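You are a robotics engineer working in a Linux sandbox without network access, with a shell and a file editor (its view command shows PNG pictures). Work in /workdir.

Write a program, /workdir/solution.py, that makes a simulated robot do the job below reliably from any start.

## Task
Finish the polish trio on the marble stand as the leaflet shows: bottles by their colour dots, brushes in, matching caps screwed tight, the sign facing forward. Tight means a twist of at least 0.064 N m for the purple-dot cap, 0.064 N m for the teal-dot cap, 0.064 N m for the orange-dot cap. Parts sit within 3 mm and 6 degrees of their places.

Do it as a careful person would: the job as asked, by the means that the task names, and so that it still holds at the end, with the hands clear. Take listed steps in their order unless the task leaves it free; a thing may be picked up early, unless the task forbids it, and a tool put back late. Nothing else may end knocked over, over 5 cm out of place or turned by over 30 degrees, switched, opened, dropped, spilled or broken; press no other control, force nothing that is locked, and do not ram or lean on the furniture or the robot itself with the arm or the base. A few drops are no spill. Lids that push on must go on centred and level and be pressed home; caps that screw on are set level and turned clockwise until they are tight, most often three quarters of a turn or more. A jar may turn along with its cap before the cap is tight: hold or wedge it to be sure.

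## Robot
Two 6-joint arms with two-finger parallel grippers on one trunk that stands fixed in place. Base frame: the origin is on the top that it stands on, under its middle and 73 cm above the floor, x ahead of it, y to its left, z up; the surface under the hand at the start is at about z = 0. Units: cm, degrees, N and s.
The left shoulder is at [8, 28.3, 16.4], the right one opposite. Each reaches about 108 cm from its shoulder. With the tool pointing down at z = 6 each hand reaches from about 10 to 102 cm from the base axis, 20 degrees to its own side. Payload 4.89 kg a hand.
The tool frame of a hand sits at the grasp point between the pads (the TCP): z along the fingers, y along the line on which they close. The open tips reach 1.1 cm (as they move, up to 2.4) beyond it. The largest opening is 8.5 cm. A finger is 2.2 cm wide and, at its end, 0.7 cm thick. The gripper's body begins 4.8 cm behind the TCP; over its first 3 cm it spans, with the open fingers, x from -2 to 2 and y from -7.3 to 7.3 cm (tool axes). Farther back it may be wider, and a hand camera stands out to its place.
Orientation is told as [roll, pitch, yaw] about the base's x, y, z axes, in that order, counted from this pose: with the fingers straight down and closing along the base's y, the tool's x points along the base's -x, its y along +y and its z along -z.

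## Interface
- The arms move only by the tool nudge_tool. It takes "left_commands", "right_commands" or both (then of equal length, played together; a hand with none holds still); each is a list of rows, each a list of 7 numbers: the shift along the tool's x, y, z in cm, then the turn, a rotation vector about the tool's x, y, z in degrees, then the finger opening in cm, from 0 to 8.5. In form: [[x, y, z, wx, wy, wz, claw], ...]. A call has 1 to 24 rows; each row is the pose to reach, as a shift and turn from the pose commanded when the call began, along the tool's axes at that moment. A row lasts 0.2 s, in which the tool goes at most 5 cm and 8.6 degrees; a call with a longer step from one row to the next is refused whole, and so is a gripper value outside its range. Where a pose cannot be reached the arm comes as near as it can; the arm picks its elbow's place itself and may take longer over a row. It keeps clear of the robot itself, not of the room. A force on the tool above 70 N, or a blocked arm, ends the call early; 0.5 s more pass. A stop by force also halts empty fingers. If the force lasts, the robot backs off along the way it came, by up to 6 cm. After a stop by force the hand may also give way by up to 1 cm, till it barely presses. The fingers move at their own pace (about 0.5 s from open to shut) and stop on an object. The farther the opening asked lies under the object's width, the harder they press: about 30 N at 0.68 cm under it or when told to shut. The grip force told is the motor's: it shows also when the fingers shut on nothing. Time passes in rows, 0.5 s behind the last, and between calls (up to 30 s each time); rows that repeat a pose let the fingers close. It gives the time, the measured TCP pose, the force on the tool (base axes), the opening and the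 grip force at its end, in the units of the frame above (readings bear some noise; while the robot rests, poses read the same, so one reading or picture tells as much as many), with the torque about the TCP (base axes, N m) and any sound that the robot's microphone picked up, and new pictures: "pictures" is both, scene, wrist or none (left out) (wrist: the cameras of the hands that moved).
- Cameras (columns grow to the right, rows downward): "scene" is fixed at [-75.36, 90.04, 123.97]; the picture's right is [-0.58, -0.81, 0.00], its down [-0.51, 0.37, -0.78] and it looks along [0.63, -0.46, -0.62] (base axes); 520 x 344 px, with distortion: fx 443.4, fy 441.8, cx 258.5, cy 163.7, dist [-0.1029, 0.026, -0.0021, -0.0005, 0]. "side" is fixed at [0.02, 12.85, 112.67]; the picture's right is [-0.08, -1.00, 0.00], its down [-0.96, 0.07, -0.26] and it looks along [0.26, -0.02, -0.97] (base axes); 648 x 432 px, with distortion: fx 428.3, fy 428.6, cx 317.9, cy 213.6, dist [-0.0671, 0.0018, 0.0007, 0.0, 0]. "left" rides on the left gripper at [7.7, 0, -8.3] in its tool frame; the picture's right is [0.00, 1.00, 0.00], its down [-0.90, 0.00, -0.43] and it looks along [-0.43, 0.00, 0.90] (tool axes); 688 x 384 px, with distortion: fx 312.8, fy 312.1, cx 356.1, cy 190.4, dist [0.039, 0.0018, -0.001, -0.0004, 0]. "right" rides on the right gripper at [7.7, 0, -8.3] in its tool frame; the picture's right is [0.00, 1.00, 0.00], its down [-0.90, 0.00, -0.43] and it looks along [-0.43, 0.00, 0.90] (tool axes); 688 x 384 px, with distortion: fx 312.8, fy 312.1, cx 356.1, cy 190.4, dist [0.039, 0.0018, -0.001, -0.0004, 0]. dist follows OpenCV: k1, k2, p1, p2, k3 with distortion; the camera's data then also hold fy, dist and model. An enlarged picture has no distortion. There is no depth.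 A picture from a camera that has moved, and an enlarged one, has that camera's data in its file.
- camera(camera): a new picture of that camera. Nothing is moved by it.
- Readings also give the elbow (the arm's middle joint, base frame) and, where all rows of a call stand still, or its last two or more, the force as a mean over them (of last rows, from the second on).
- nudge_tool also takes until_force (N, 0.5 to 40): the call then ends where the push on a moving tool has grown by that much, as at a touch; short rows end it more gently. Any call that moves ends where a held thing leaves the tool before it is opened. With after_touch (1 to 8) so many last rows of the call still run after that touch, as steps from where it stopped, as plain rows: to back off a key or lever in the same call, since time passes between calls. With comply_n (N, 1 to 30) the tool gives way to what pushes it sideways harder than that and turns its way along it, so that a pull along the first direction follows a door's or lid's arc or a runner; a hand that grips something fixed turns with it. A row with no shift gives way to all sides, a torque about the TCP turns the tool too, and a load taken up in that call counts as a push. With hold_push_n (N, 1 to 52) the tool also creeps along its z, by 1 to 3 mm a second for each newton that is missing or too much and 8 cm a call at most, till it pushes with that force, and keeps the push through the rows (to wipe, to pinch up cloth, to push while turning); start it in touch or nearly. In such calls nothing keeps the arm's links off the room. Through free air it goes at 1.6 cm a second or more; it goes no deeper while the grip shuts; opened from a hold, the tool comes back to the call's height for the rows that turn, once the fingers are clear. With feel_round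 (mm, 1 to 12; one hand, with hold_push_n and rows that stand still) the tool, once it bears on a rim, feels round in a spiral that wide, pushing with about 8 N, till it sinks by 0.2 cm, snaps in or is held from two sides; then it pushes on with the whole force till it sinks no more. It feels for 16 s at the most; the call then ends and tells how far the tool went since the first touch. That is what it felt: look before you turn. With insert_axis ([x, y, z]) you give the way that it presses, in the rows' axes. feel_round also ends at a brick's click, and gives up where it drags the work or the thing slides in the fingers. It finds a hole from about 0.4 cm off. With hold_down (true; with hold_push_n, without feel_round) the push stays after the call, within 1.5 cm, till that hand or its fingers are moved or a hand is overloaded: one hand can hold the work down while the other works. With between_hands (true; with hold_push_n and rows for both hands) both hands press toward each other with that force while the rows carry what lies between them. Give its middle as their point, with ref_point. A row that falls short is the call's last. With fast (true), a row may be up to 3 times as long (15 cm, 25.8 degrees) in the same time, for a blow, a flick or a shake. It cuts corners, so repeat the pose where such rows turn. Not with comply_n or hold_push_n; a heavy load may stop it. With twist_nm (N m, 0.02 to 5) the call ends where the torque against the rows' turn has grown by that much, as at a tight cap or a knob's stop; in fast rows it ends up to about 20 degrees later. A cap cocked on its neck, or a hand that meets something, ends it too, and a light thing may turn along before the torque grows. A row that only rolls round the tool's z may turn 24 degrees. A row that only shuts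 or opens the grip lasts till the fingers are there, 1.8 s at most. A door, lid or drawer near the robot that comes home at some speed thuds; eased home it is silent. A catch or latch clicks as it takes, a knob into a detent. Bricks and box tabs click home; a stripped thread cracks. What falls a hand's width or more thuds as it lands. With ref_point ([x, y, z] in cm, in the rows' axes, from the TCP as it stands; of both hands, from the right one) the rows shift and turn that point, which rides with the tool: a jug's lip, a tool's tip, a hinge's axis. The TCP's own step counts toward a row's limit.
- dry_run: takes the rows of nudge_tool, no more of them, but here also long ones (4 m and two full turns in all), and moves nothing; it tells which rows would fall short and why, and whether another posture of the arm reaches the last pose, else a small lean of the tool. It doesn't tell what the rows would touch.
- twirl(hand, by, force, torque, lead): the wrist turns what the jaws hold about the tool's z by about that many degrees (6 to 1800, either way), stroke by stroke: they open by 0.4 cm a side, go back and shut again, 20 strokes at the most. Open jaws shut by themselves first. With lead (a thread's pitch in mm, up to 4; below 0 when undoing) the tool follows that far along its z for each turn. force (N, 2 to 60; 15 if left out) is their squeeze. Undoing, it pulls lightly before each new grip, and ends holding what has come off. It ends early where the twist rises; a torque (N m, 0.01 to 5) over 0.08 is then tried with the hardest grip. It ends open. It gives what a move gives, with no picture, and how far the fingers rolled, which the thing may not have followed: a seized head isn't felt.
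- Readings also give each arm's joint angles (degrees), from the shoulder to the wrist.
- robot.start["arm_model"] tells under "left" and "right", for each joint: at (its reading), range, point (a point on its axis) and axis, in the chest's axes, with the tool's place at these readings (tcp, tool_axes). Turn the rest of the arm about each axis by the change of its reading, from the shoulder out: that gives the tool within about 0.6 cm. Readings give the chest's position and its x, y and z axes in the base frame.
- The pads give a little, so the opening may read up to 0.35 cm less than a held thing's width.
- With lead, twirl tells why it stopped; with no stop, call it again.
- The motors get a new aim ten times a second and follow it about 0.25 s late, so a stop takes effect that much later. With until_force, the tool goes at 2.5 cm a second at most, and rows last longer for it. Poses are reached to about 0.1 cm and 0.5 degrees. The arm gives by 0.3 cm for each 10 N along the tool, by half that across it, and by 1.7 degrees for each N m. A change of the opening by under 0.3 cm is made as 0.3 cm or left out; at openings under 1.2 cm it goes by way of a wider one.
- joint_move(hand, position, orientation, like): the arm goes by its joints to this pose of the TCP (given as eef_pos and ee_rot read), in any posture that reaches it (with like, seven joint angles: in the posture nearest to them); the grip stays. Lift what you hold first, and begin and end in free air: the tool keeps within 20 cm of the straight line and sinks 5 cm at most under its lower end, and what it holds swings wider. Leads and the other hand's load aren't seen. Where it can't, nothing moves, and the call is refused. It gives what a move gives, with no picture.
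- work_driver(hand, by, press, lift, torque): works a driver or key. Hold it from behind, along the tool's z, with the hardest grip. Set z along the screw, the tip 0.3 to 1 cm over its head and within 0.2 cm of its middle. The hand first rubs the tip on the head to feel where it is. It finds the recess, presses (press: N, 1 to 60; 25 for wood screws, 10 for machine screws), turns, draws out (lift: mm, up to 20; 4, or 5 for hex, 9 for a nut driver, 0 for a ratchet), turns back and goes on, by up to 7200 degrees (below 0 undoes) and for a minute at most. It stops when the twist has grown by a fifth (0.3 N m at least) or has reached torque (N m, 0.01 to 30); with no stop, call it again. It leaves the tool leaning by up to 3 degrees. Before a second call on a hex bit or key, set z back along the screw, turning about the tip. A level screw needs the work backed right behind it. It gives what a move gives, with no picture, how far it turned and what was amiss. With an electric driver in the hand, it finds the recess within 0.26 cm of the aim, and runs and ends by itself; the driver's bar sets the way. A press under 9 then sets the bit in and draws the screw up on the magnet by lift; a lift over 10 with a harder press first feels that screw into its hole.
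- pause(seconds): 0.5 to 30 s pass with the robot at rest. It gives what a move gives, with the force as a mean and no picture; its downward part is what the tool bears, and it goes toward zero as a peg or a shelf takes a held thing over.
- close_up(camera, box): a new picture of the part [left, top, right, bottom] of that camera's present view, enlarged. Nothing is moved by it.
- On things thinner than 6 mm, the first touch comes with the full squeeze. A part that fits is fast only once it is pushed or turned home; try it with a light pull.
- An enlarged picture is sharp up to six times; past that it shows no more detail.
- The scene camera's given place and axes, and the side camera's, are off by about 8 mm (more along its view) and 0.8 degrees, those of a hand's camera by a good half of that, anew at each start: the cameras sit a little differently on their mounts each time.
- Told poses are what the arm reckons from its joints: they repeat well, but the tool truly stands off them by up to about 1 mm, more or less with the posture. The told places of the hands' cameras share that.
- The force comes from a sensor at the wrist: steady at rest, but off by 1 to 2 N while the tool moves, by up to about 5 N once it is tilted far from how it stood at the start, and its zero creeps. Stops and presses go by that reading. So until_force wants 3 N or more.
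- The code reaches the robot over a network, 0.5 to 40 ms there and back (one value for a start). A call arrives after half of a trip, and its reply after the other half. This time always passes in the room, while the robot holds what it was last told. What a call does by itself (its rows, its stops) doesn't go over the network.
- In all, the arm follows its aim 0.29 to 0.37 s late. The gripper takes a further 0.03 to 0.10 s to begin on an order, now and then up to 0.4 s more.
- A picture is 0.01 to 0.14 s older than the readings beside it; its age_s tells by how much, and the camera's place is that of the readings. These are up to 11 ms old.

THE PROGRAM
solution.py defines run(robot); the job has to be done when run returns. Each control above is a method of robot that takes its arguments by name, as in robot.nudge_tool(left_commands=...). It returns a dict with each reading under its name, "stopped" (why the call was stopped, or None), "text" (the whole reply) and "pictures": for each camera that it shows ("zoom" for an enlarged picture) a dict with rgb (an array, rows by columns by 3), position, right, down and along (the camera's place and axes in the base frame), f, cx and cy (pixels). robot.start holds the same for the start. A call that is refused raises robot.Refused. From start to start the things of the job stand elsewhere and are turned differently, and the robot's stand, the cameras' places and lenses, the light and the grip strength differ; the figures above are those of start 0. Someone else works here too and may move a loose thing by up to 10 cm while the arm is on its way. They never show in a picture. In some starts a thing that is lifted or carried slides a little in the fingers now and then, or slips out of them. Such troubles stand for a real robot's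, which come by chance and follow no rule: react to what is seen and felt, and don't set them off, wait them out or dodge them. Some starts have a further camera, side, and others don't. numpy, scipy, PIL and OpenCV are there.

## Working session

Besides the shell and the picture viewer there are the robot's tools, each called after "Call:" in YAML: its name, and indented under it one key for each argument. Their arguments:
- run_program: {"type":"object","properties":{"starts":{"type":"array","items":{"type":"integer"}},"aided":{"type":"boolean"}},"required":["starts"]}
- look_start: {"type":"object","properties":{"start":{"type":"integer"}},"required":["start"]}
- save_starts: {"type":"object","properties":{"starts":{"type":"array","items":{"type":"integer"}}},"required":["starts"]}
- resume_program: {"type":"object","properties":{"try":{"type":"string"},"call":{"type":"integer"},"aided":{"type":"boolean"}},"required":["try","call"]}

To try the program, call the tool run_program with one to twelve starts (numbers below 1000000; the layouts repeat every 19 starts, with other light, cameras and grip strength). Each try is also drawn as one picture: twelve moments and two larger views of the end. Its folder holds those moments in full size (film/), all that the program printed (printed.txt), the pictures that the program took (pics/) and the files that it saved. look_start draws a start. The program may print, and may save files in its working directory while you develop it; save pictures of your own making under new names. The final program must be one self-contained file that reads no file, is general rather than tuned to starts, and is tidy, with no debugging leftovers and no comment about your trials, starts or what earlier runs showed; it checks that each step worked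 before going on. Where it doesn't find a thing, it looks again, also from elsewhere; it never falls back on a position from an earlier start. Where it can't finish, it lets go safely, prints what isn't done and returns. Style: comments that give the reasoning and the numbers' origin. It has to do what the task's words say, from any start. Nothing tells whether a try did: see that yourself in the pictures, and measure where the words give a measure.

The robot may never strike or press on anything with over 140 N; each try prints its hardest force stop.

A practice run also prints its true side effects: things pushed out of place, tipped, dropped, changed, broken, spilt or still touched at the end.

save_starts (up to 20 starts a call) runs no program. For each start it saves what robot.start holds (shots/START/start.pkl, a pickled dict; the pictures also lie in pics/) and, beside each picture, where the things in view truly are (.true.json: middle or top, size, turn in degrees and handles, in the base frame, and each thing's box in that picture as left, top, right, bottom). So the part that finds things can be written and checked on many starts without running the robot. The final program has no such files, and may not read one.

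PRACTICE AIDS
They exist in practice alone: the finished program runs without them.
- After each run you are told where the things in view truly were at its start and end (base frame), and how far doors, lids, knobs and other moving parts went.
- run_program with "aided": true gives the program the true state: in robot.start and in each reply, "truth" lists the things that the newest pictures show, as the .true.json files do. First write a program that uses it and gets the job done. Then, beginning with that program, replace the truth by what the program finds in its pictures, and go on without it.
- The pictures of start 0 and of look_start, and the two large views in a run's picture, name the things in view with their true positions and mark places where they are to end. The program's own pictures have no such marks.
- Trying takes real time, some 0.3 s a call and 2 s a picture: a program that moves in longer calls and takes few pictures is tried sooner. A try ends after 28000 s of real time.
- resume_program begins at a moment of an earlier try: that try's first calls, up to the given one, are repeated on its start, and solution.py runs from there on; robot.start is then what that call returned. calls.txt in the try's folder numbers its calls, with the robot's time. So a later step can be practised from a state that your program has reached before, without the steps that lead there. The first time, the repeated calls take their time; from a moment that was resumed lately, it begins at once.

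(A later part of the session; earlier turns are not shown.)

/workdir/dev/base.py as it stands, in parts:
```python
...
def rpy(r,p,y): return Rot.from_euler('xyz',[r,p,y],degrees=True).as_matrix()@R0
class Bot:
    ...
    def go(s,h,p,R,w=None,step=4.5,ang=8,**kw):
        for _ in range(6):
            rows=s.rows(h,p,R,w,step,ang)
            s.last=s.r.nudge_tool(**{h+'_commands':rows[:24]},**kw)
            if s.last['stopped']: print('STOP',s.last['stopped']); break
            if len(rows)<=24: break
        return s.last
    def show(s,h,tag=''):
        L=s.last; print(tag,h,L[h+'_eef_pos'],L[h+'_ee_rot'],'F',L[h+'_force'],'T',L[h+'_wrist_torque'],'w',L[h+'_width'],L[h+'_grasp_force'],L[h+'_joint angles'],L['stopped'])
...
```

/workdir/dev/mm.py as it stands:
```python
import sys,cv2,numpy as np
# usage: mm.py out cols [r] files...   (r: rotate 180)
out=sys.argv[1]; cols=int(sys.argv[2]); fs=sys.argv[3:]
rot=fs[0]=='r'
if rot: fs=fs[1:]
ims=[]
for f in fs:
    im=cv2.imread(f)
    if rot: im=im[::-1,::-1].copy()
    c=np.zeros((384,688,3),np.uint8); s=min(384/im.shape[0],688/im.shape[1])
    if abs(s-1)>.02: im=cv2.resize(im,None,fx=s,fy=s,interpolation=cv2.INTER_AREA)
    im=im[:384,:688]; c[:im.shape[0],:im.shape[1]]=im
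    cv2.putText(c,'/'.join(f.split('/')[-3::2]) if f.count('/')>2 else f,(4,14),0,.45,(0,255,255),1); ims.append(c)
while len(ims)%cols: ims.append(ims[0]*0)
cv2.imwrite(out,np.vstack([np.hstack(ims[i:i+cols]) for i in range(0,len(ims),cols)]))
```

View /workdir/dev/a.png

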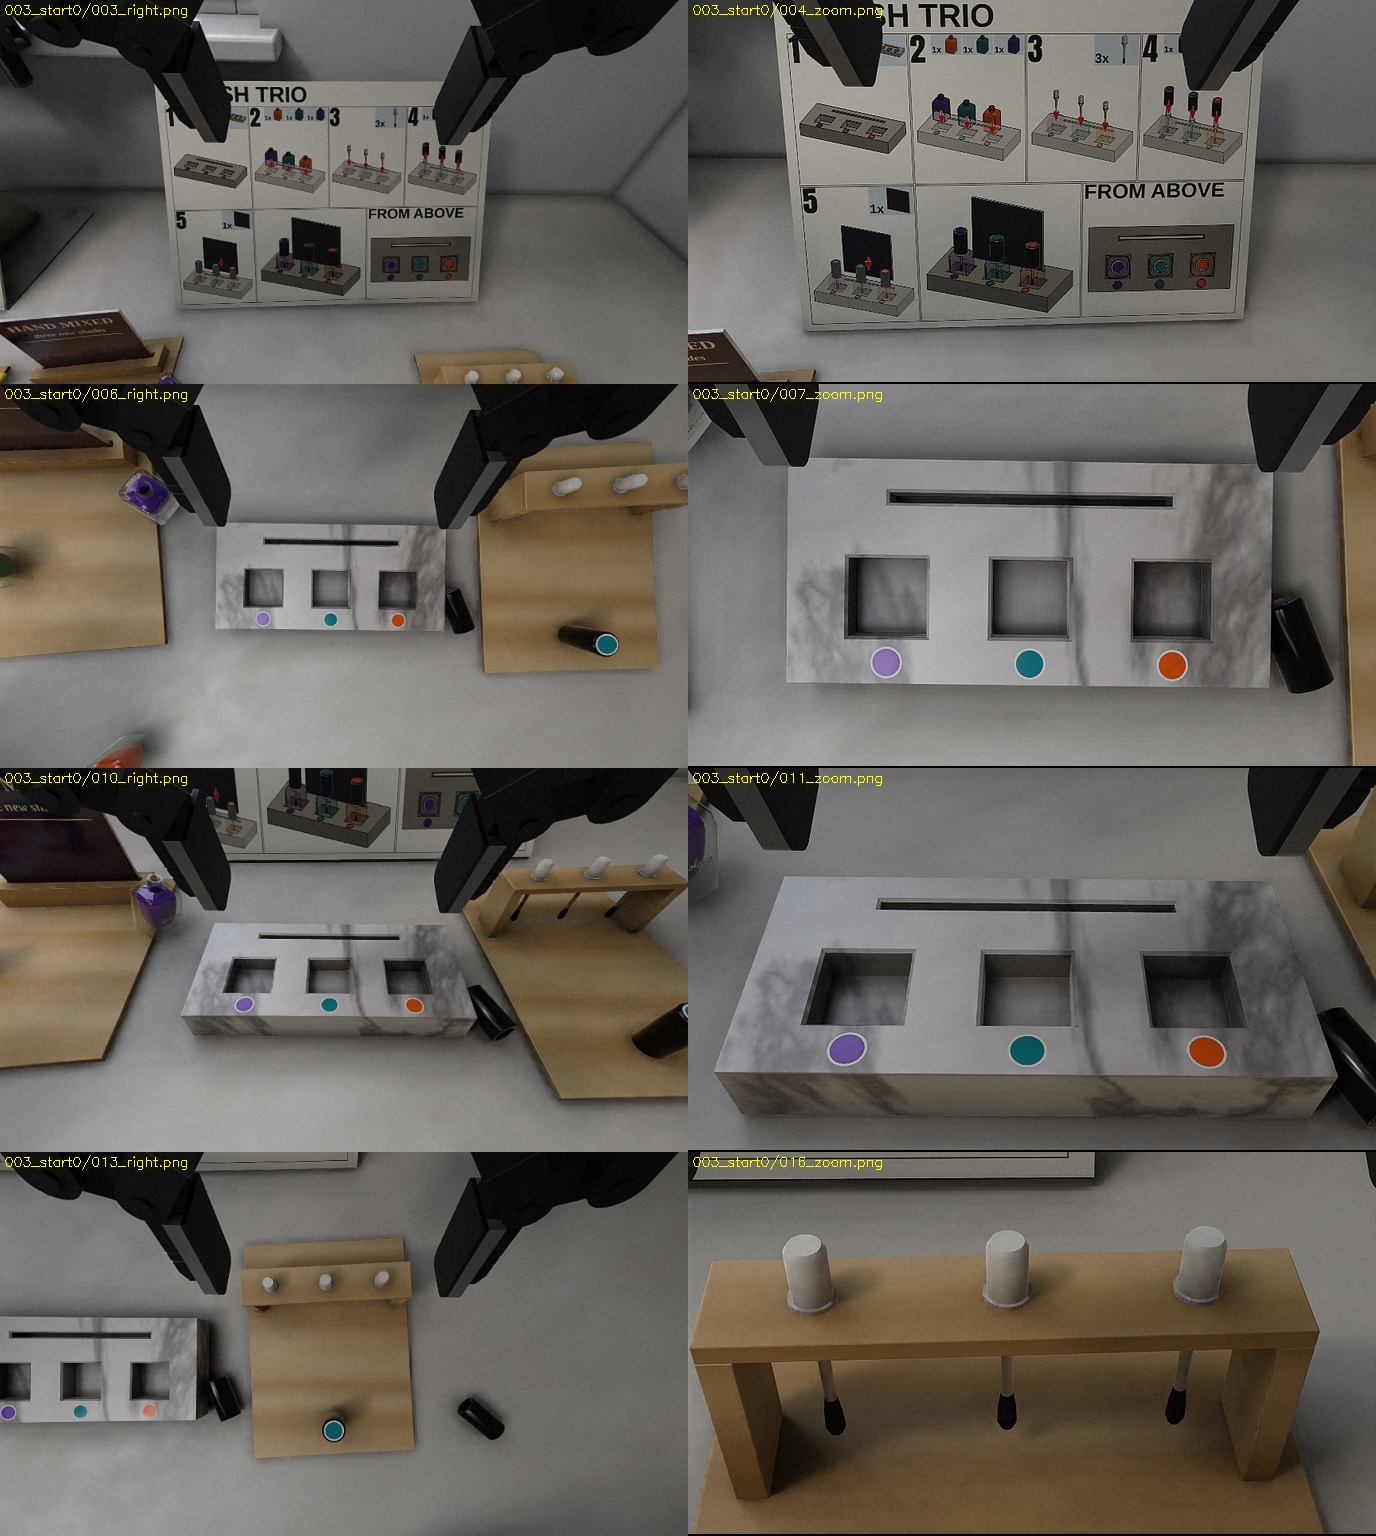

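View /workdir/dev/b.png

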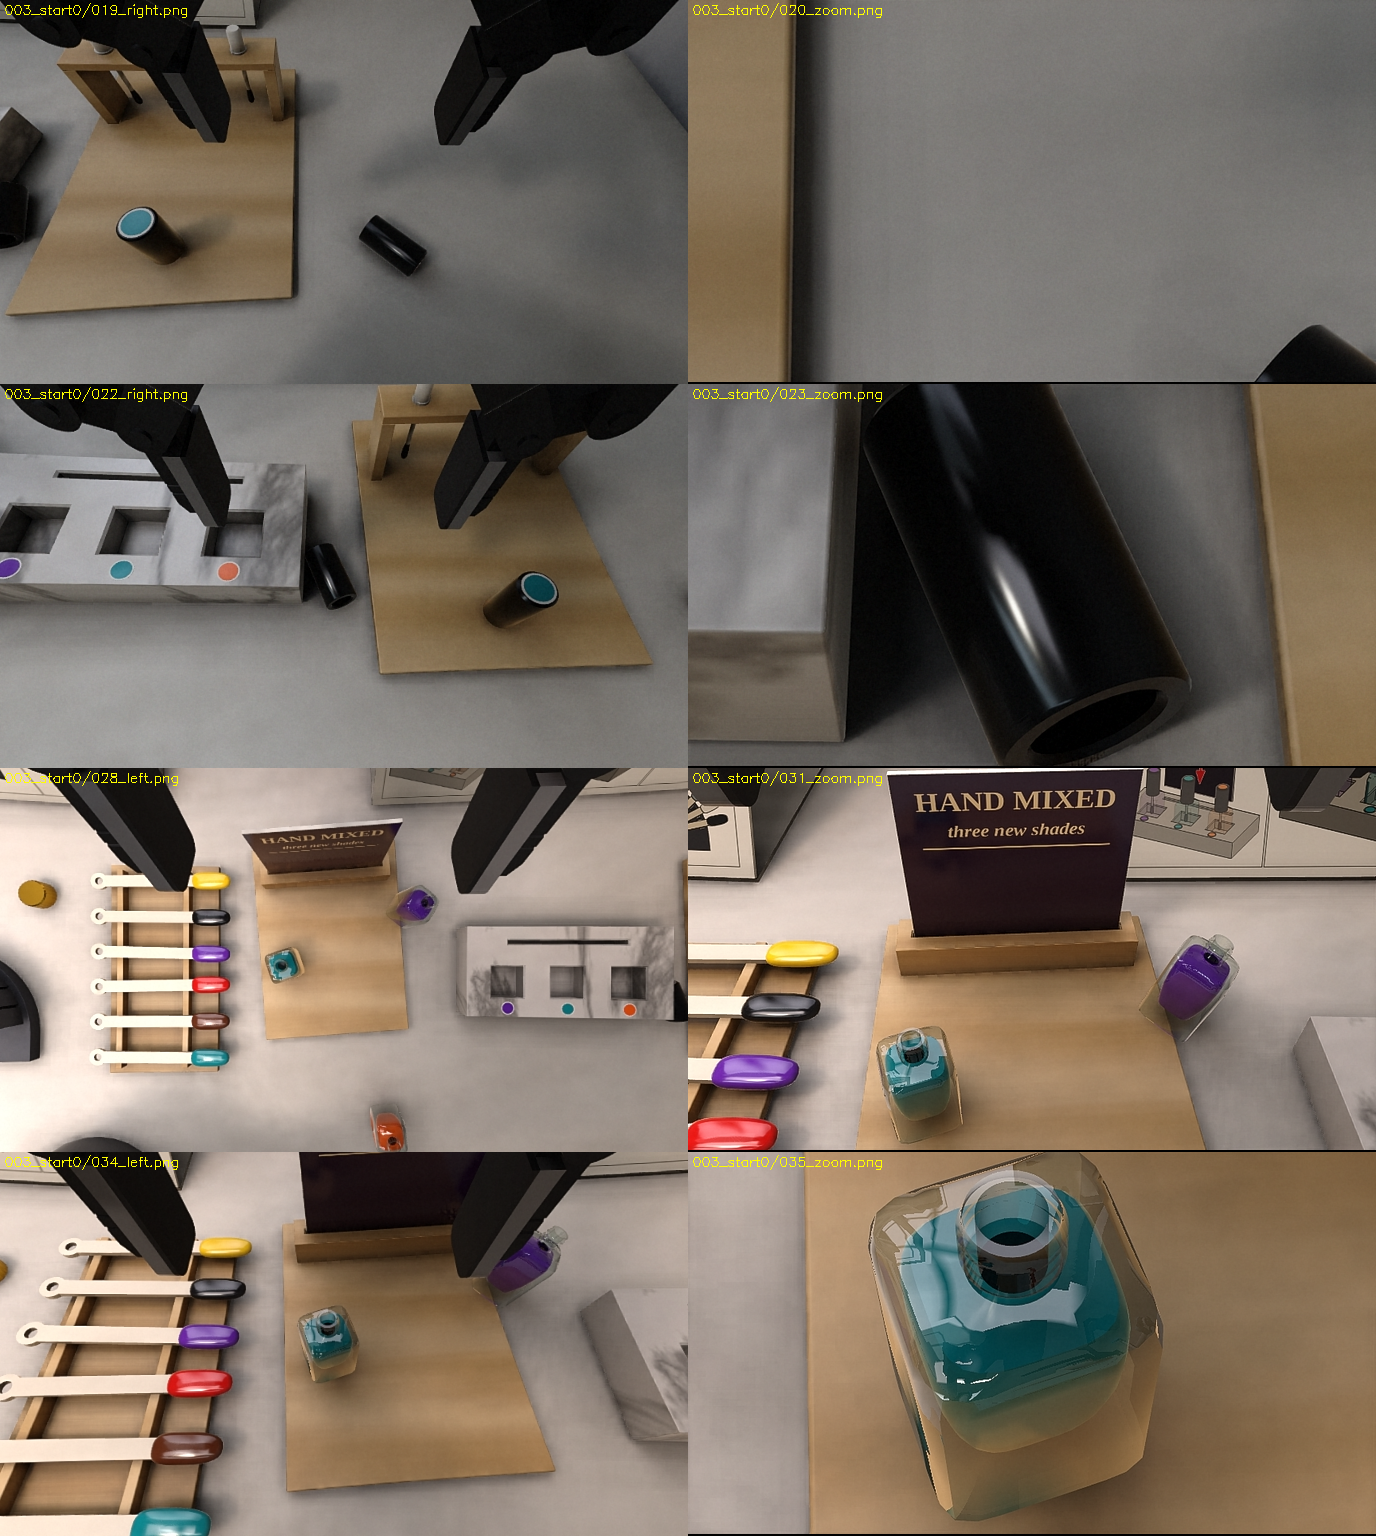

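View /workdir/runs/003_start0/film.png

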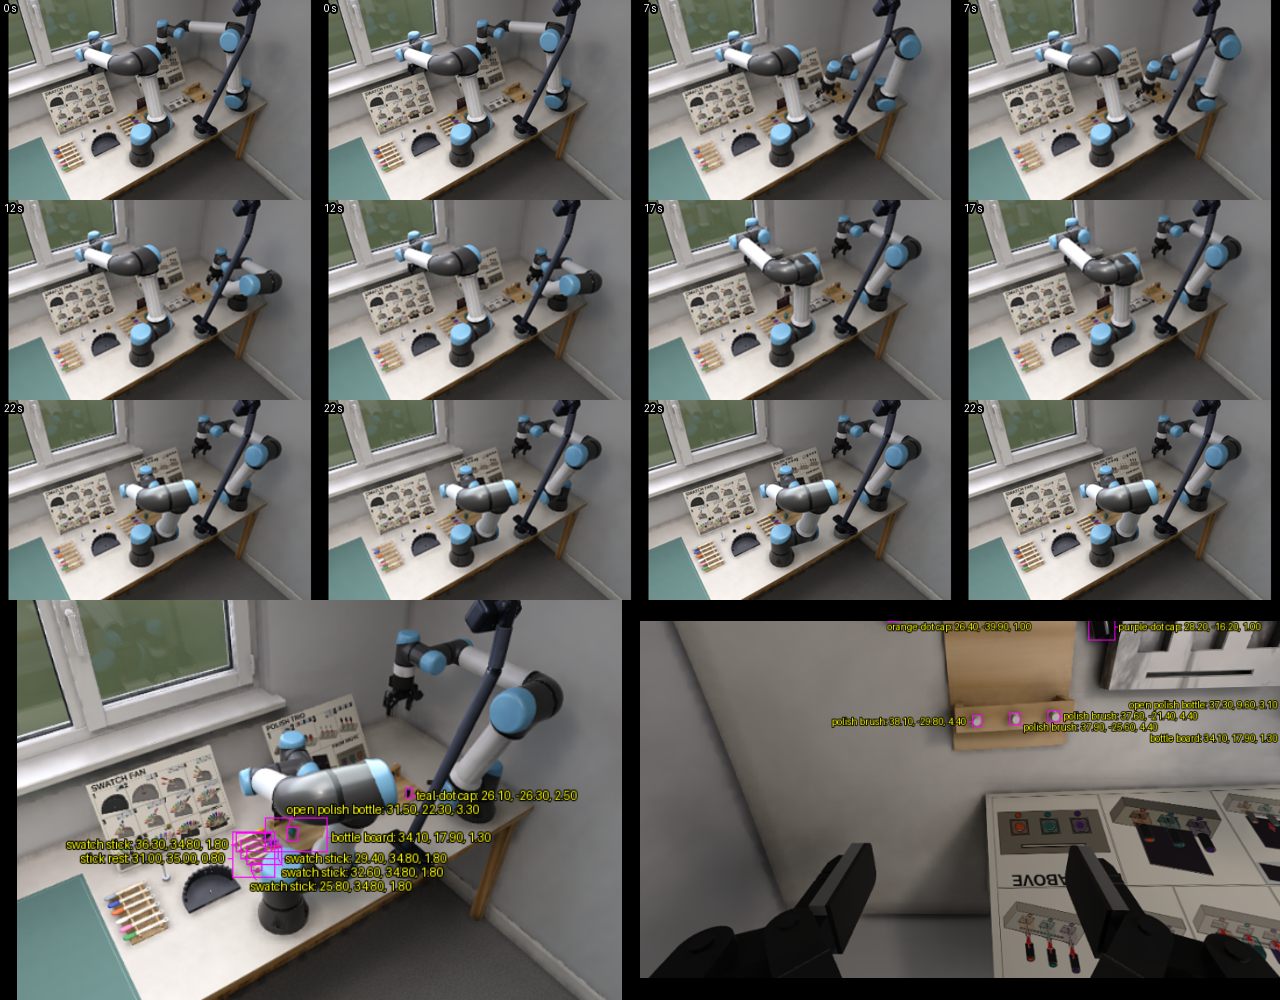

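```bash
cd /workdir; ls runs/003_start0/film; python3 - <<'E'
import pickle
for s in range(19):
    d=pickle.load(open(f'shots/{s}/start.pkl','rb'))
    print(s,[ (k,v['rgb'].shape[:2],v['f'],v['position'].round(0).tolist()) for k,v in d['pictures'].items() if k in('scene',)], d['pictures']['left']['rgb'].shape[:2],d['pictures']['left']['f'],d['pictures']['left']['cx'],d['pictures']['left']['cy'],d['pictures']['left']['dist'][:2],d['pictures']['right']['f'], d.get('head pan, tilt'), d['arm_model']['left']['point'][0], d['chest position'])
E
```

```text
00_0s.png
01_0s.png
02_7s.png
03_7s.png
04_12s.png
05_12s.png
06_17s.png
07_17s.png
08_22s.png
09_22s.png
10_22s.png
11_22s.png
0 [('scene', (344, 520), 443.4, [-75.0, 90.0, 124.0])] (384, 688) 312.8 356.1 190.4 [0.039  0.0018] 312.8 None [6.0, 42.0, 0.0] [-0.01, 0.0, 16.4]
1 [('scene', (344, 520), 443.4, [40.0, 85.0, 68.0])] (384, 688) 312.8 356.1 190.4 [0.039  0.0018] 312.8 None [6.0, 42.0, 0.0] [0.03, -0.01, 16.4]
2 [('scene', (344, 520), 443.4, [25.0, 118.0, 137.0])] (384, 688) 312.8 356.1 190.4 [0.039  0.0018] 312.8 None [6.0, 42.0, 0.0] [0.01, -0.0, 16.4]
3 [('scene', (344, 520), 443.4, [64.0, 54.0, 101.0])] (384, 688) 312.8 356.1 190.4 [0.039  0.0018] 312.8 None [6.0, 42.0, 0.0] [0.01, 0.01, 16.41]
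4 [('scene', (344, 520), 443.4, [30.0, 74.0, 65.0])] (384, 688) 312.8 356.1 190.4 [0.039  0.0018] 312.8 None [6.0, 42.0, 0.0] [-0.0, -0.01, 16.41]
5 [('scene', (344, 520), 380.9, [5.0, -8.0, 105.0])] (384, 688) 312.8 356.1 190.4 [0.039  0.0018] 312.8 None [6.0, 42.0, 0.0] [0.02, -0.0, 16.4]
6 [('scene', (344, 520), 443.4, [61.0, 59.0, 97.0])] (384, 688) 312.8 356.1 190.4 [0.039  0.0018] 312.8 None [6.0, 42.0, 0.0] [-0.01, -0.01, 16.38]
7 [('scene', (344, 520), 389.7, [23.0, 76.0, 72.0])] (384, 688) 312.8 356.1 190.4 [0.039  0.0018] 312.8 None [6.0, 42.0, 0.0] [-0.01, -0.01, 16.39]
8 [('scene', (344, 520), 435.8, [44.0, -29.0, 140.0])] (384, 688) 312.8 356.1 190.4 [0.039  0.0018] 312.8 None [6.0, 42.0, 0.0] [0.03, -0.02, 16.4]
9 [('scene', (344, 520), 443.4, [44.0, 57.0, 98.0])] (384, 688) 312.8 356.1 190.4 [0.039  0.0018] 312.8 None [6.0, 42.0, 0.0] [-0.01, 0.0, 16.4]
10 [('scene', (344, 520), 439.6, [61.0, 38.0, 91.0])] (384, 688) 312.8 356.1 190.4 [0.039  0.0018] 312.8 None [6.0, 42.0, 0.0] [0.01, 0.02, 16.39]
11 [('scene', (344, 520), 443.4, [70.0, 60.0, 77.0])] (384, 688) 312.8 356.1 190.4 [0.039  0.0018] 312.8 None [6.0, 42.0, 0.0] [0.03, 0.0, 16.4]
12 [('scene', (344, 520), 400.2, [-0.0, -0.0, 105.0])] (384, 688) 312.8 356.1 190.4 [0.039  0.0018] 312.8 None [6.0, 42.0, 0.0] [-0.01, 0.01, 16.39]
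13 [('scene', (344, 520), 258.1, [-9.0, -1.0, 83.0])] (384, 688) 312.8 356.1 190.4 [0.039  0.0018] 312.8 [-7.5, 63.5] [6.0, 42.0, 0.0] [0.02, 0.01, 16.41]
14 [('scene', (344, 520), 443.4, [64.0, 55.0, 88.0])] (384, 688) 312.8 356.1 190.4 [0.039  0.0018] 312.8 None [6.0, 42.0, 0.0] [-0.0, -0.0, 16.41]
15 [('scene', (344, 520), 443.4, [-82.0, 101.0, 124.0])] (384, 688) 312.8 356.1 190.4 [0.039  0.0018] 312.8 None [6.0, 42.0, 0.0] [0.01, -0.01, 16.4]
16 [('scene', (344, 520), 353.8, [68.0, 4.0, 94.0])] (384, 688) 312.8 356.1 190.4 [0.039  0.0018] 312.8 None [6.0, 42.0, 0.0] [0.03, 0.0, 16.39]
17 [('scene', (344, 520), 313.8, [-10.0, -1.0, 83.0])] (384, 688) 312.8 356.1 190.4 [0.039  0.0018] 312.8 [-13.4, 67.1] [6.0, 42.0, 0.0] [-0.01, 0.01, 16.4]
18 [('scene', (344, 520), 443.4, [68.0, 44.0, 90.0])] (384, 688) 312.8 356.1 190.4 [0.039  0.0018] 312.8 None [6.0, 42.0, 0.0] [-0.01, -0.0, 16.39]
```

```bash
cd /workdir; cat > dev/kin0.py <<'E'
UP=np.array([0,0,1.])
SIDE={'left':1,'right':-1}
def fk(h,q):
    s=SIDE[h]; q0,q1,q2,q3,q4,q5=np.radians(q)
    psi=-s*q0; er=np.array([np.cos(psi),np.sin(psi),0]); n=-s*np.array([-np.sin(psi),np.cos(psi),0])
    b=np.array([6,42*s,16.4])
    el=b+0.7*n+42.5*(np.sin(q1)*er+np.cos(q1)*UP)
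    w1=el+39.2*(np.sin(q1+q2)*er+np.cos(q1+q2)*UP); w2=w1+12.7*n
    a=q1+q2-q3; u=np.cos(a)*er-np.sin(a)*UP; v=np.sin(a)*er+np.cos(a)*UP
    t=-v*np.sin(q4)+n*np.cos(q4)
    x=-u*np.cos(q5)+s*np.cross(t,u)*np.sin(q5)
    return w2+10*u+24.2*t, np.c_[x,np.cross(t,x),t]
E
cat dev/base.py dev/kin0.py > dev/t.py; cat >> dev/t.py <<'E'
import re
for l in open('runs/003_start0/printed.txt'):
    if l.startswith('look'):
        h=l.split()[1]; a=[eval(x) for x in re.findall(r'\[[^\]]*\]',l)]
        q=np.delete(a[-1],2); p,R=fk(h,q)
        print(h,(p-a[0]).round(2),np.degrees(Rot.from_matrix(R.T@rpy(*a[1])).magnitude()).round(2))
E
python3 dev/t.py
cat dev/base.py > solution.py; cat >> solution.py <<'E'
LOG=[]
def run(robot):
    b=Bot(robot)
    def snap(h,tag,pt=None,size=None):
        r=robot.camera(camera=h); P=r['pictures'][h]
        rec=dict(tag=tag,h=h,pic=P,last={k:v for k,v in b.last.items() if k not in('pictures',)},truth=r.get('truth'))
        if pt is not None:
            d=np.array(pt)-P['position']; z=d@P['along']; u=P['cx']+P['f']*(d@P['right'])/z; v=P['cy']+P['f']*(d@P['down'])/z
            hw=size/2*P['f']/z; hh=hw*384/688
            rec['zoom']=robot.close_up(camera=h,box=[int(max(0,u-hw)),int(max(0,v-hh)),int(min(688,u+hw)),int(min(384,v+hh))])['pictures']['zoom']
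        LOG.append(rec)
    h='right'
    b.go(h,[45,-7,34],rpy(0,0,0))
    for (p,o) in [([29,-5,14],(0,0,0)),([29,-5,14],(0,0,70)),([29,-5,14],(0,0,0)),([29,-5,14],(0,0,-70)),([29,-5,14],(0,0,-140)),([29,-5,24],(0,0,-70)),([33,-5,14],(0,25,0)),([33,-5,24],(0,25,0)),([26,-5,14],(0,-15,0)),([29,-10,14],(25,0,0)),([29,0,14],(-25,0,0))]:
        b.go(h,p,rpy(*o)); b.show(h,'a'); b.last=robot.pause(seconds=0.5); b.show(h,'b'); b.last=robot.pause(seconds=1); b.show(h,'c')
        snap(h,'cal',[29,-5,2.8],24)
    print(robot.dry_run(right_commands=[[0,-35,5,0,0,0,8.5]])['text'])
    # one hand looks at the other
    b.go('right',[35,-12,25],rpy(0,0,0))
    b.go('right',[35,-12,25],rpy(0,0,90))
    b.go('right',[35,-12,25],rpy(0,-64.5,90)); b.show('right')
    b.go('left',[55,30,36],rpy(0,0,0))
    for w,y in [(8.5,90),(3,90),(3,0),(3,180)]:
        b.go('left',[35,15,22],rpy(0,0,y if y<180 else -90),w); b.last=robot.pause(seconds=1); b.show('left')
        snap('right','hand',[35,15,27],40)
    pickle.dump(LOG,open('log.pkl','wb'))
E
```

```text
right [-0.    0.05  0.01] 0.08
right [-0.02  0.05  0.05] 0.11
right [ 0.01  0.01 -0.04] 0.09
right [ 0.03 -0.01  0.06] 0.06
right [0. 0. 0.] 0.05
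right [ 0.    0.03 -0.01] 0.12
right [-0.02  0.01 -0.  ] 0.11
left [-0.03 -0.02 -0.02] 0.1
left [-0.03 -0.03  0.03] 0.03
left [0.01 0.01 0.01] 0.13
```

Call:
run_program:
  starts: [0]
  aided: true

```text
start 0: the program ran to its end; ended at 78 s after 77 calls; force stops 0; side effects: none; picture: runs/004_start0/film.png
truly, at the start (base frame, cm): open polish bottle middle [37.3, 9.6, 3.1], turned -32.0 degrees; open polish bottle middle [31.5, 22.3, 3.3], turned 110.0 degrees; open polish bottle middle [15.3, 12.0, 2.7], turned -84.0 degrees; header sign middle [41.1, 18.4, 6.4], turned -85.0 degrees; purple-dot cap middle [28.2, -16.2, 1.0], turned 113.0 degrees; teal-dot cap middle [26.1, -26.3, 2.5], turned -87.0 degrees; orange-dot cap middle [26.4, -39.9, 1.0], turned -130.0 degrees; leaflet middle [58.6, -7.1, 13.3], turned -88.0 degrees; leaflet middle [58.4, 56.5, 13.3], turned -90.0 degrees; marble bottle stand middle [31.0, -5.0, 1.4], turned -90.0 degrees; swatch stick middle [39.9, 34.8, 1.8], turned -89.0 degrees; brush rack middle [32.9, -25.9, 2.9], turned -87.0 degrees; swatch stick middle [36.3, 34.8, 1.8], turned -90.0 degrees; knurled knob middle [38.5, 47.5, 0.7], turned -90.0 degrees; spacer collar middle [41.0, 56.5, 0.5], turned -90.0 degrees; bottle board middle [34.1, 17.9, 1.3], turned -85.0 degrees
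truly, at the end (base frame, cm): open polish bottle middle [37.3, 9.6, 3.1], turned -32.0 degrees; open polish bottle middle [31.5, 22.3, 3.3], turned 110.0 degrees; open polish bottle middle [15.3, 12.0, 2.7], turned -84.0 degrees; header sign middle [41.1, 18.4, 6.4], turned -85.0 degrees; purple-dot cap middle [28.2, -16.2, 1.0], turned 113.0 degrees; teal-dot cap middle [26.1, -26.3, 2.5], turned -87.0 degrees; orange-dot cap middle [26.4, -39.9, 1.0], turned -130.0 degrees; bottle board middle [34.1, 17.9, 1.3], turned -85.0 degrees; marble bottle stand middle [31.0, -5.0, 1.4], turned -90.0 degrees; swatch stick middle [36.3, 34.8, 1.8], turned -90.0 degrees; swatch stick middle [32.6, 34.8, 1.8], turned -91.0 degrees; brush rack middle [32.9, -25.9, 2.9], turned -87.0 degrees; swatch stick middle [39.9, 34.8, 1.8], turned -89.0 degrees; swatch stick middle [29.4, 34.8, 1.8], turned -89.0 degrees; leaflet middle [58.6, -7.1, 13.3], turned -88.0 degrees; swatch stick middle [25.8, 34.8, 1.8], turned -90.0 degrees
 [-0.2, 1.4, -0.6] T [-0.18, 0.06, 0.03] w 8.53 0.1 [30.1, 4.6, 0.0, 98.8, 81.2, 77.9, 27.7] None
b right [32.96, -5.0, 23.99] [-0.2, 25.1, 0.0] F [0.2, 1.2, -0.5] T [-0.16, 0.11, 0.03] w 8.53 0.0 [30.1, 4.6, 0.0, 98.8, 81.2, 77.9, 27.7] None
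c right [32.96, -5.0, 23.99] [-0.2, 25.1, 0.0] F [-0.3, 1.4, -0.7] T [-0.18, 0.05, 0.03] w 8.53 0.1 [30.1, 4.6, 0.0, 98.8, 81.2, 77.9, 27.7] None
a right [26.05, -4.96, 14.0] [0.2, -15.1, -0.1] F [0.4, 0.3, -0.3] T [-0.07, 0.03, 0.0] w 8.53 0.0 [49.7, -6.0, 0.0, 132.0, 135.9, 101.3, 48.8] None
b right [25.98, -4.98, 14.0] [0.1, -15.1, -0.1] F [0.4, 0.0, -0.6] T [-0.02, 0.01, 0.0] w 8.53 0.0 [49.8, -6.1, 0.0, 132.0, 135.9, 101.4, 48.9] None
c right [25.98, -4.98, 14.0] [0.1, -15.1, -0.1] F [0.4, 0.0, -0.7] T [-0.02, 0.0, 0.0] w 8.53 0.1 [49.8, -6.1, 0.0, 132.0, 135.9, 101.4, 48.9] None
a right [29.03, -9.93, 14.0] [25.1, 0.0, 0.2] F [-0.5, -1.3, -0.1] T [0.14, -0.06, 0.0] w 8.53 0.0 [18.4, -18.3, 0.0, 143.0, 133.0, 66.2, 20.0] None
b right [29.05, -9.95, 14.0] [24.9, 0.0, 0.2] F [-0.4, -1.4, 0.0] T [0.13, -0.04, 0.0] w 8.53 0.0 [18.5, -18.3, 0.0, 142.9, 133.0, 66.5, 20.1] None
c right [29.05, -9.95, 14.0] [24.9, 0.0, 0.2] F [-0.3, -1.2, -0.3] T [0.13, -0.04, 0.01] w 8.53 0.1 [18.5, -18.3, 0.0, 142.9, 133.0, 66.5, 20.1] None
a right [29.0, -0.02, 13.99] [-25.1, -0.1, 0.0] F [1.0, 2.3, -1.0] T [-0.35, 0.13, -0.13] w 8.53 0.1 [52.7, 15.4, 0.0, 101.9, 96.9, 105.0, 55.5] None
b right [28.99, -0.04, 13.99] [-25.0, -0.1, -0.1] F [1.0, 2.2, -0.9] T [-0.34, 0.13, -0.13] w 8.53 0.2 [52.6, 15.3, 0.0, 102.0, 97.0, 104.9, 55.4] None
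c right [28.99, -0.04, 13.99] [-25.0, -0.1, -0.1] F [0.9, 2.1, -1.0] T [-0.33, 0.12, -0.12] w 8.53 0.1 [52.6, 15.3, 0.0, 102.0, 97.0, 104.9, 55.4] None
every row is in reach
 right [35.0, -11.99, 25.05] [0.2, -64.5, 89.5] F [0.4, -2.6, -1.1] T [0.21, 0.04, 0.07] w 8.53 0.1 [-10.7, -25.7, 0.0, 139.3, 92.7, 27.4, -113.1] None
 left [35.06, 15.02, 22.1] [0.3, 0.0, 90.1] F [0.0, -0.1, -0.2] T [0.01, -0.01, 0.02] w 8.53 0.0 [23.1, -13.8, 0.0, 120.5, 106.5, 89.9, 113.2] None
 left [34.93, 14.97, 22.03] [-0.2, 0.3, 90.1] F [-0.1, -0.1, 0.0] T [0.03, -0.03, 0.0] w 3.04 0.1 [23.1, -14.2, 0.0, 121.1, 107.2, 89.8, 113.2] None
 left [35.07, 15.01, 22.02] [0.0, 0.1, -0.2] F [-0.1, -0.1, -0.3] T [0.01, -0.01, 0.0] w 3.04 0.0 [23.1, -13.8, 0.0, 120.7, 106.9, 90.0, 22.9] None
 left [34.92, 15.07, 22.0] [0.0, 0.1, -89.9] F [-0.1, 0.2, 0.1] T [0.01, 0.0, 0.0] w 3.04 0.1 [23.2, -14.0, 0.0, 121.0, 107.0, 90.1, -66.7] None
```

```bash
cd /workdir; R=runs/004_start0; ls $R; grep '^[ab] ' $R/printed.txt | cut -c1-60 | head -16; F=($(ls $R/pics/*zoom.png)); python3 dev/mm.py dev/a.png 2 r ${F[@]:11:4} ${F[1]} ${F[6]}
```

```text
calls.txt
film
film.png
log.pkl
pics
printed.txt
solution.py
a right [28.99, -5.04, 14.1] [0.0, -0.2, -0.1] F [0.5, 0.3, 
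b right [28.99, -5.04, 14.08] [0.0, 0.0, 0.0] F [0.3, 0.0, -
a right [28.99, -5.01, 13.98] [0.1, -0.1, 70.0] F [0.0, 0.1,
b right [28.99, -5.01, 13.98] [0.1, -0.1, 69.9] F [0.1, 0.4,
a right [28.99, -5.01, 13.98] [0.0, -0.1, 0.1] F [0.2, 0.7, 
b right [28.99, -5.01, 13.98] [0.1, -0.1, 0.2] F [0.4, 0.5, 
a right [29.0, -4.99, 13.97] [-0.3, 0.1, -70.3] F [-0.8, -0.
b right [29.0, -4.99, 13.96] [-0.3, 0.1, -70.2] F [-0.7, 0.3
a right [29.15, -5.12, 14.02] [-0.3, -0.2, -135.4] F [0.1, 0
b right [29.16, -5.13, 14.02] [-0.2, -0.2, -135.3] F [0.0, 0
a right [29.0, -5.0, 24.02] [0.2, 0.3, -70.2] F [0.2, 0.3, 0
b right [28.99, -5.0, 24.0] [0.1, 0.3, -70.2] F [0.3, 0.2, 0
a right [33.03, -5.04, 14.06] [-0.2, 24.9, 0.2] F [0.5, 1.1,
b right [33.01, -5.04, 14.06] [-0.2, 24.8, 0.1] F [0.2, 1.6,
a right [32.95, -5.02, 24.01] [-0.2, 25.1, 0.0] F [-0.2, 1.4
b right [32.96, -5.0, 23.99] [-0.2, 25.1, 0.0] F [0.2, 1.2, 
```

View /workdir/dev/a.png

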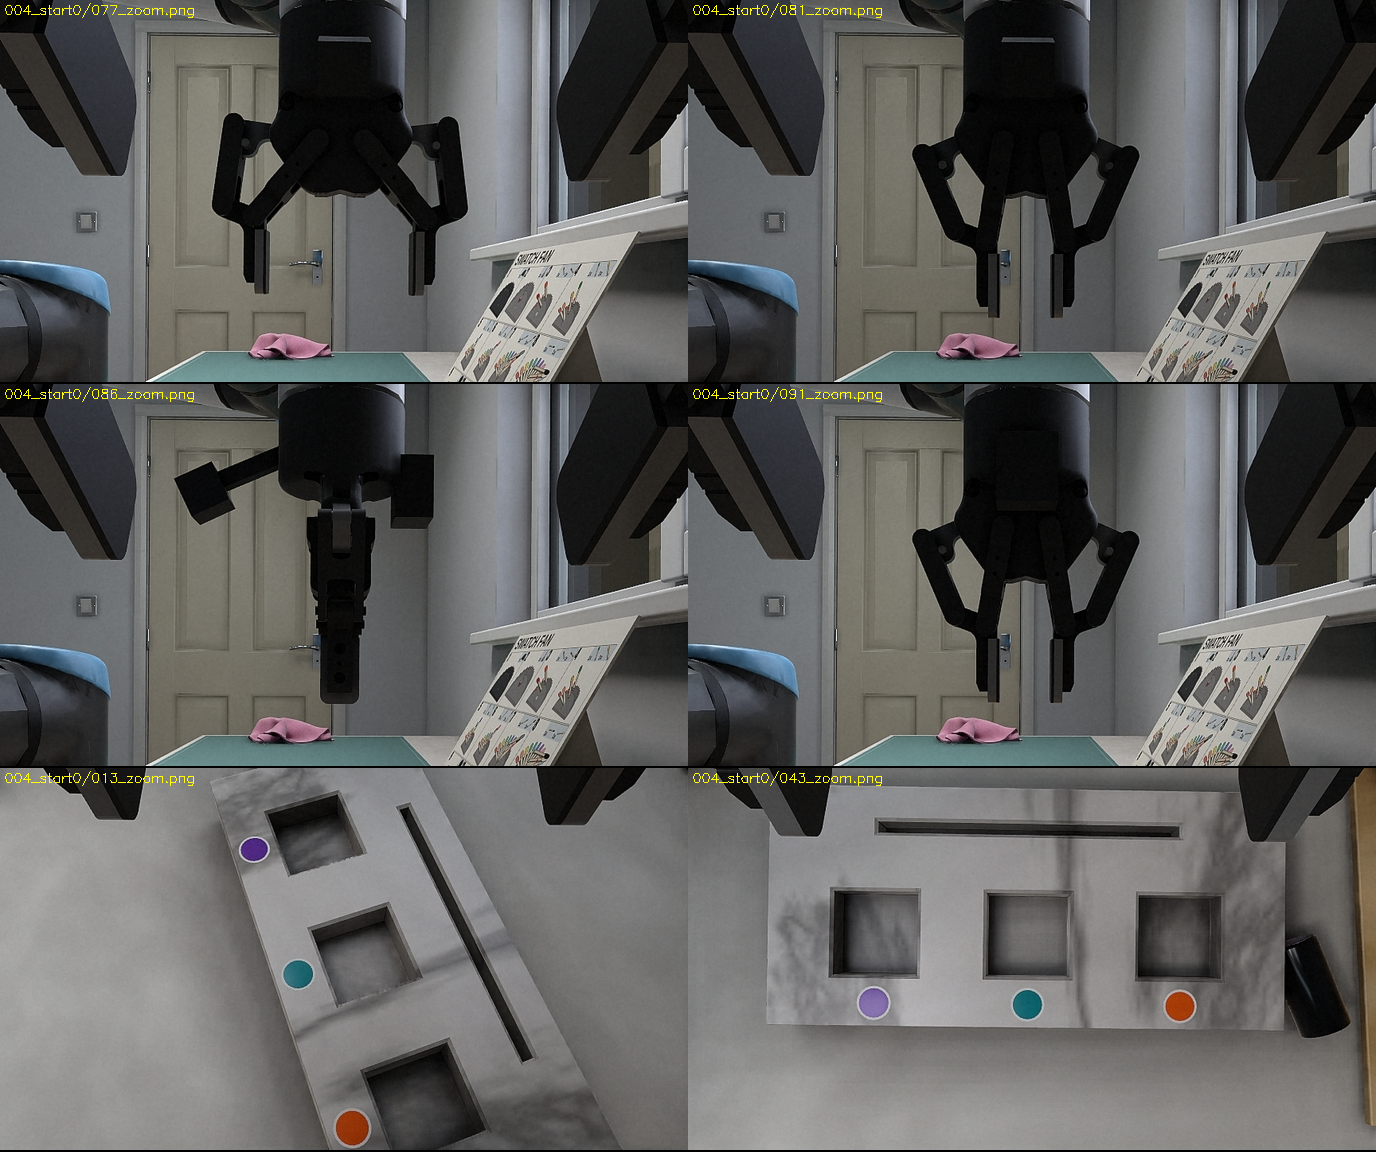

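```bash
cd /workdir; cat > dev/cal0.py <<'E'
import pickle,numpy as np,cv2
from scipy.optimize import least_squares
from scipy.spatial.transform import Rotation as Rot
L=[r for r in pickle.load(open('runs/004_start0/log.pkl','rb')) if r['tag']=='cal']
def cam(P,e):
    M=np.c_[P['right'],P['down'],P['along']]; u,_,vt=np.linalg.svd(M); M=u@vt
    return P['position']+M@e[:3], M@Rot.from_rotvec(e[3:]).as_matrix()
def proj(P,X,e=np.zeros(6)):
    c,M=cam(P,e); d=(X-c)@M
    return np.stack([P['cx']+P['f']*d[...,0]/d[...,2],P['cy']+P['f']*d[...,1]/d[...,2]],-1)
def unproj(P,uv,z,e=np.zeros(6)):
    c,M=cam(P,e); d=M@np.array([(uv[0]-P['cx'])/P['f'],(uv[1]-P['cy'])/P['f'],1]); return c+d*(z-c[2])/d[2]
D=np.array([[27.4,0.6,2.8],[27.4,-5,2.8],[27.4,-10.6,2.8]])
obs=[]
for i,r in enumerate(L):
    P=r['zoom']; lab=cv2.cvtColor(P['rgb'],cv2.COLOR_RGB2LAB).astype(float); ch=np.hypot(lab[...,1]-np.median(lab[...,1]),lab[...,2]-np.median(lab[...,2]))
    n,lb,st,ce=cv2.connectedComponentsWithStats((ch>12).astype(np.uint8))
    for k in range(3):
        uv=proj(P,D[k]); j=np.argmin(np.linalg.norm(ce-uv,axis=1)+1e3*(st[:,4]<200)+1e3*(st[:,4]>3000))
        if np.linalg.norm(ce[j]-uv)<50 and st[j,0]>0 and st[j,1]>0 and st[j,1]+st[j,3]<381: obs.append((i,k,ce[j]))
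def res(x):
    return np.concatenate([proj(L[i]['zoom'],x[6+3*k:9+3*k],x[:6])-uv for i,k,uv in obs])
s=least_squares(res,np.r_[np.zeros(6),D.ravel()])
np.set_printoptions(precision=3,suppress=True,linewidth=150)
print(len(obs),s.x[:3],np.degrees(s.x[3:6]),s.x[6:].reshape(3,3)); print(np.c_[[o[:2] for o in obs],s.fun.reshape(-1,2)].T.round(1))
e=s.x[:6]
P=L[6]['zoom']; 
# rectified top view
z=s.x[8::3].mean(); g=np.mgrid[0:1000,0:2100]/100.
X=np.stack([36-g[0],5.5-g[1],0*g[0]+z],-1)
out=[]
for i in(6,0):
    uv=proj(L[i]['zoom'],X,e).astype(np.float32); im=cv2.remap(L[i]['zoom']['rgb'],uv[...,0],uv[...,1],cv2.INTER_CUBIC); out.append(im)
im=np.vstack(out)[:,:,::-1].copy()
cv2.imwrite('dev/a.png',cv2.resize(im,None,fx=.75,fy=.75,interpolation=cv2.INTER_AREA))
gr=out[0].mean(2)
def edges(p):
    d=np.abs(np.gradient(cv2.GaussianBlur(p[None],(0,0),1.5)[0])); return [(i,round(d[i],1)) for i in range(1,len(d)-1) if d[i]>d[i-1] and d[i]>=d[i+1] and d[i]>.6]
print('row',[(round(5.5-i/100,2),v) for i,v in edges(gr[520:680].mean(0))])
print('slot',[(round(5.5-i/100,2),v) for i,v in edges(gr[205:225].mean(0))])
for c in (490,1050,1610): print('col',[(round(36-i/100,2),v) for i,v in edges(gr[:,c-100:c+100].mean(1))])
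print(s.x[6:].reshape(3,3).mean(0))
E
python3 dev/cal0.py | sed 's/np.float64//g'
```

```text
33 [ 0.272  0.061 -1.057] [-0.233 -0.976 -0.19 ] [[ 27.468   0.594   2.795]
 [ 27.418  -5.006   2.786]
 [ 27.365 -10.61    2.775]]
[[ 0.   0.   0.   1.   1.   1.   2.   2.   2.   3.   3.   3.   4.   4.   4.   5.   5.   5.   6.   6.   6.   7.   7.   7.   8.   8.   8.   9.   9.
   9.  10.  10.  10. ]
 [ 0.   1.   2.   0.   1.   2.   0.   1.   2.   0.   1.   2.   0.   1.   2.   0.   1.   2.   0.   1.   2.   0.   1.   2.   0.   1.   2.   0.   1.
   2.   0.   1.   2. ]
 [ 0.3  0.3  0.3 -0.5 -0.3 -0.5  0.2  0.1  0.1 -0.1 -0.1 -0.  -0.1 -0.  -0.1  0.   0.1  0.1 -0.   0.1  0.4 -0.1 -0.1 -0.1  0.3  0.4  0.3 -0.3 -0.4
  -0.4  0.2  0.  -0.1]
 [ 0.4  0.3  0.4 -0.4 -0.2 -0.1  0.4  0.4  0.4  0.2  0.2  0.2  0.3  0.2  0.1 -0.   0.1  0.1 -0.4 -0.5 -0.6  0.1  0.2  0.  -0.   0.   0.2 -0.8 -0.8
  -0.9  0.4  0.2 -0. ]]
row [(4.52, (1.9)), (4.45, (9.4)), (4.4, (2.3)), (4.17, (0.7)), (4.13, (0.8)), (4.04, (0.8)), (3.97, (0.9)), (3.85, (0.6)), (3.43, (0.6)), (2.75, (0.9)), (2.29, (2.1)), (2.23, (12.1)), (2.16, (2.1)), (2.07, (9.3)), (2.01, (1.7)), (1.73, (2.8)), (1.66, (1.5)), (1.52, (2.2)), (1.39, (1.4)), (1.23, (1.2)), (1.12, (0.8)), (1.0, (0.9)), (0.29, (1.0)), (-0.14, (1.0)), (-0.75, (0.6)), (-0.92, (0.6)), (-0.98, (1.6)), (-1.02, (2.1)), (-1.09, (11.4)), (-1.15, (2.7)), (-3.31, (1.9)), (-3.37, (13.8)), (-3.44, (2.8)), (-3.49, (5.1)), (-3.57, (9.2)), (-3.64, (2.2)), (-3.7, (1.1)), (-3.79, (1.9)), (-3.83, (1.9)), (-3.9, (1.3)), (-3.99, (1.4)), (-4.13, (1.1)), (-4.23, (0.8)), (-4.31, (1.0)), (-4.42, (0.7)), (-6.12, (0.8)), (-6.29, (1.0)), (-6.37, (1.0)), (-6.45, (7.4)), (-6.55, (4.9)), (-6.62, (0.8)), (-6.73, (1.2)), (-6.95, (0.6)), (-7.09, (1.5)), (-7.13, (1.5)), (-7.28, (0.8)), (-8.91, (3.0)), (-8.98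, (12.7)), (-9.03, (1.9)), (-9.08, (9.8)), (-9.15, (1.7)), (-9.26, (1.1)), (-9.37, (0.7)), (-9.64, (1.0)), (-9.9, (0.8)), (-10.09, (0.8)), (-11.19, (0.8)), (-11.28, (0.9)), (-11.55, (0.9)), (-11.65, (1.6)), (-11.72, (4.3)), (-11.78, (3.9)), (-11.97, (1.5)), (-12.08, (0.7)), (-12.14, (6.4)), (-12.21, (1.1)), (-12.29, (1.7)), (-12.37, (0.6)), (-14.44, (1.8)), (-14.52, (15.5)), (-14.59, (1.8)), (-14.67, (1.9)), (-14.76, (0.6)), (-14.83, (1.0)), (-14.96, (0.9)), (-14.98, (0.9))]
slot [(4.73, (0.6)), (4.5, (1.0)), (4.42, (9.2)), (4.36, (1.7)), (4.25, (7.6)), (3.38, (0.7)), (3.28, (5.8)), (2.59, (1.3)), (2.52, (22.9)), (2.45, (4.1)), (0.72, (0.6)), (0.68, (3.2)), (0.62, (10.5)), (0.54, (3.7)), (0.47, (11.8)), (0.4, (1.6)), (0.34, (0.9)), (0.29, (0.9)), (0.2, (2.7)), (0.14, (0.8)), (-0.01, (0.8)), (-3.96, (0.6)), (-6.36, (0.7)), (-10.36, (0.9)), (-10.49, (1.2)), (-10.53, (1.4)), (-10.59, (14.2)), (-10.66, (2.6)), (-10.71, (3.1)), (-10.77, (1.5)), (-10.86, (0.9)), (-11.41, (1.0)), (-11.55, (0.9)), (-11.83, (1.1)), (-11.93, (1.1)), (-11.97, (1.1)), (-12.19, (1.1)), (-12.25, (1.1)), (-12.33, (1.0)), (-12.4, (1.0)), (-12.76, (1.6)), (-12.91, (1.1)), (-13.02, (1.2)), (-13.06, (1.3)), (-13.13, (15.5)), (-13.19, (2.5)), (-13.71, (0.8)), (-13.89, (0.8)), (-13.98, (4.6)), (-14.02, (4.5)), (-14.11, (0.7)), (-14.95, (1.9)), (-15.02, (2.5)), (-15.26, (0.9))]
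col [(35.72, (0.7)), (35.57, (0.7)), (35.49, (1.8)), (35.42, (12.1)), (35.36, (2.2)), (34.33, (0.6)), (34.26, (3.4)), (34.18, (1.5)), (34.12, (5.9)), (33.88, (1.6)), (33.77, (1.1)), (33.7, (7.9)), (33.65, (0.8)), (33.6, (4.3)), (33.54, (1.1)), (31.76, (1.6)), (31.7, (7.4)), (31.63, (2.5)), (31.56, (10.2)), (31.46, (3.2)), (31.41, (2.6)), (31.31, (0.7)), (31.17, (0.7)), (31.01, (0.7)), (28.96, (0.8)), (28.76, (1.6)), (28.7, (1.0)), (28.65, (1.2)), (28.61, (4.1)), (28.52, (5.4)), (28.38, (9.7)), (28.31, (1.3)), (28.08, (2.9)), (28.0, (2.6)), (26.97, (1.8)), (26.89, (1.9)), (26.73, (1.8)), (26.66, (10.2)), (26.59, (1.8)), (26.14, (0.9))]
col [(35.76, (0.6)), (35.53, (0.7)), (35.44, (1.0)), (35.38, (8.7)), (35.32, (2.0)), (34.29, (0.9)), (34.22, (6.5)), (34.15, (2.6)), (34.07, (13.0)), (34.01, (1.5)), (33.96, (0.7)), (33.84, (4.2)), (33.78, (0.9)), (33.73, (1.6)), (33.66, (16.3)), (33.61, (1.9)), (33.56, (10.4)), (33.5, (1.4)), (31.72, (0.6)), (31.64, (7.2)), (31.58, (1.9)), (31.52, (5.8)), (31.47, (1.6)), (31.42, (8.1)), (31.37, (3.1)), (31.04, (0.6)), (30.98, (0.8)), (30.56, (0.6)), (30.38, (0.7)), (28.97, (1.5)), (28.84, (1.2)), (28.77, (1.2)), (28.57, (1.7)), (28.52, (9.6)), (28.45, (2.7)), (28.39, (2.0)), (28.33, (9.5)), (28.26, (1.5)), (28.03, (1.5)), (27.95, (3.4)), (27.84, (1.2)), (27.03, (1.1)), (26.92, (3.6)), (26.84, (1.2)), (26.67, (2.1)), (26.61, (11.8)), (26.54, (2.3)), (26.14, (0.8))]
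col [(35.93, (0.6)), (35.78, (0.9)), (35.55, (0.6)), (35.39, (2.6)), (35.33, (13.3)), (35.26, (2.0)), (34.23, (0.7)), (34.18, (2.8)), (34.09, (1.8)), (34.03, (7.9)), (33.79, (1.5)), (33.68, (1.5)), (33.63, (8.3)), (33.56, (0.9)), (33.52, (4.6)), (33.45, (0.7)), (31.66, (1.0)), (31.6, (7.8)), (31.53, (3.3)), (31.47, (7.5)), (31.38, (5.0)), (31.31, (0.8)), (30.16, (0.7)), (29.0, (1.3)), (28.78, (1.3)), (28.68, (0.8)), (28.53, (2.0)), (28.46, (7.7)), (28.34, (2.1)), (28.28, (8.6)), (28.22, (0.7)), (27.99, (2.5)), (27.9, (2.4)), (27.8, (0.8)), (27.66, (0.6)), (26.98, (1.0)), (26.87, (2.7)), (26.79, (1.6)), (26.61, (0.8)), (26.55, (8.3)), (26.46, (0.9))]
[27.417 -5.007  2.786]
```

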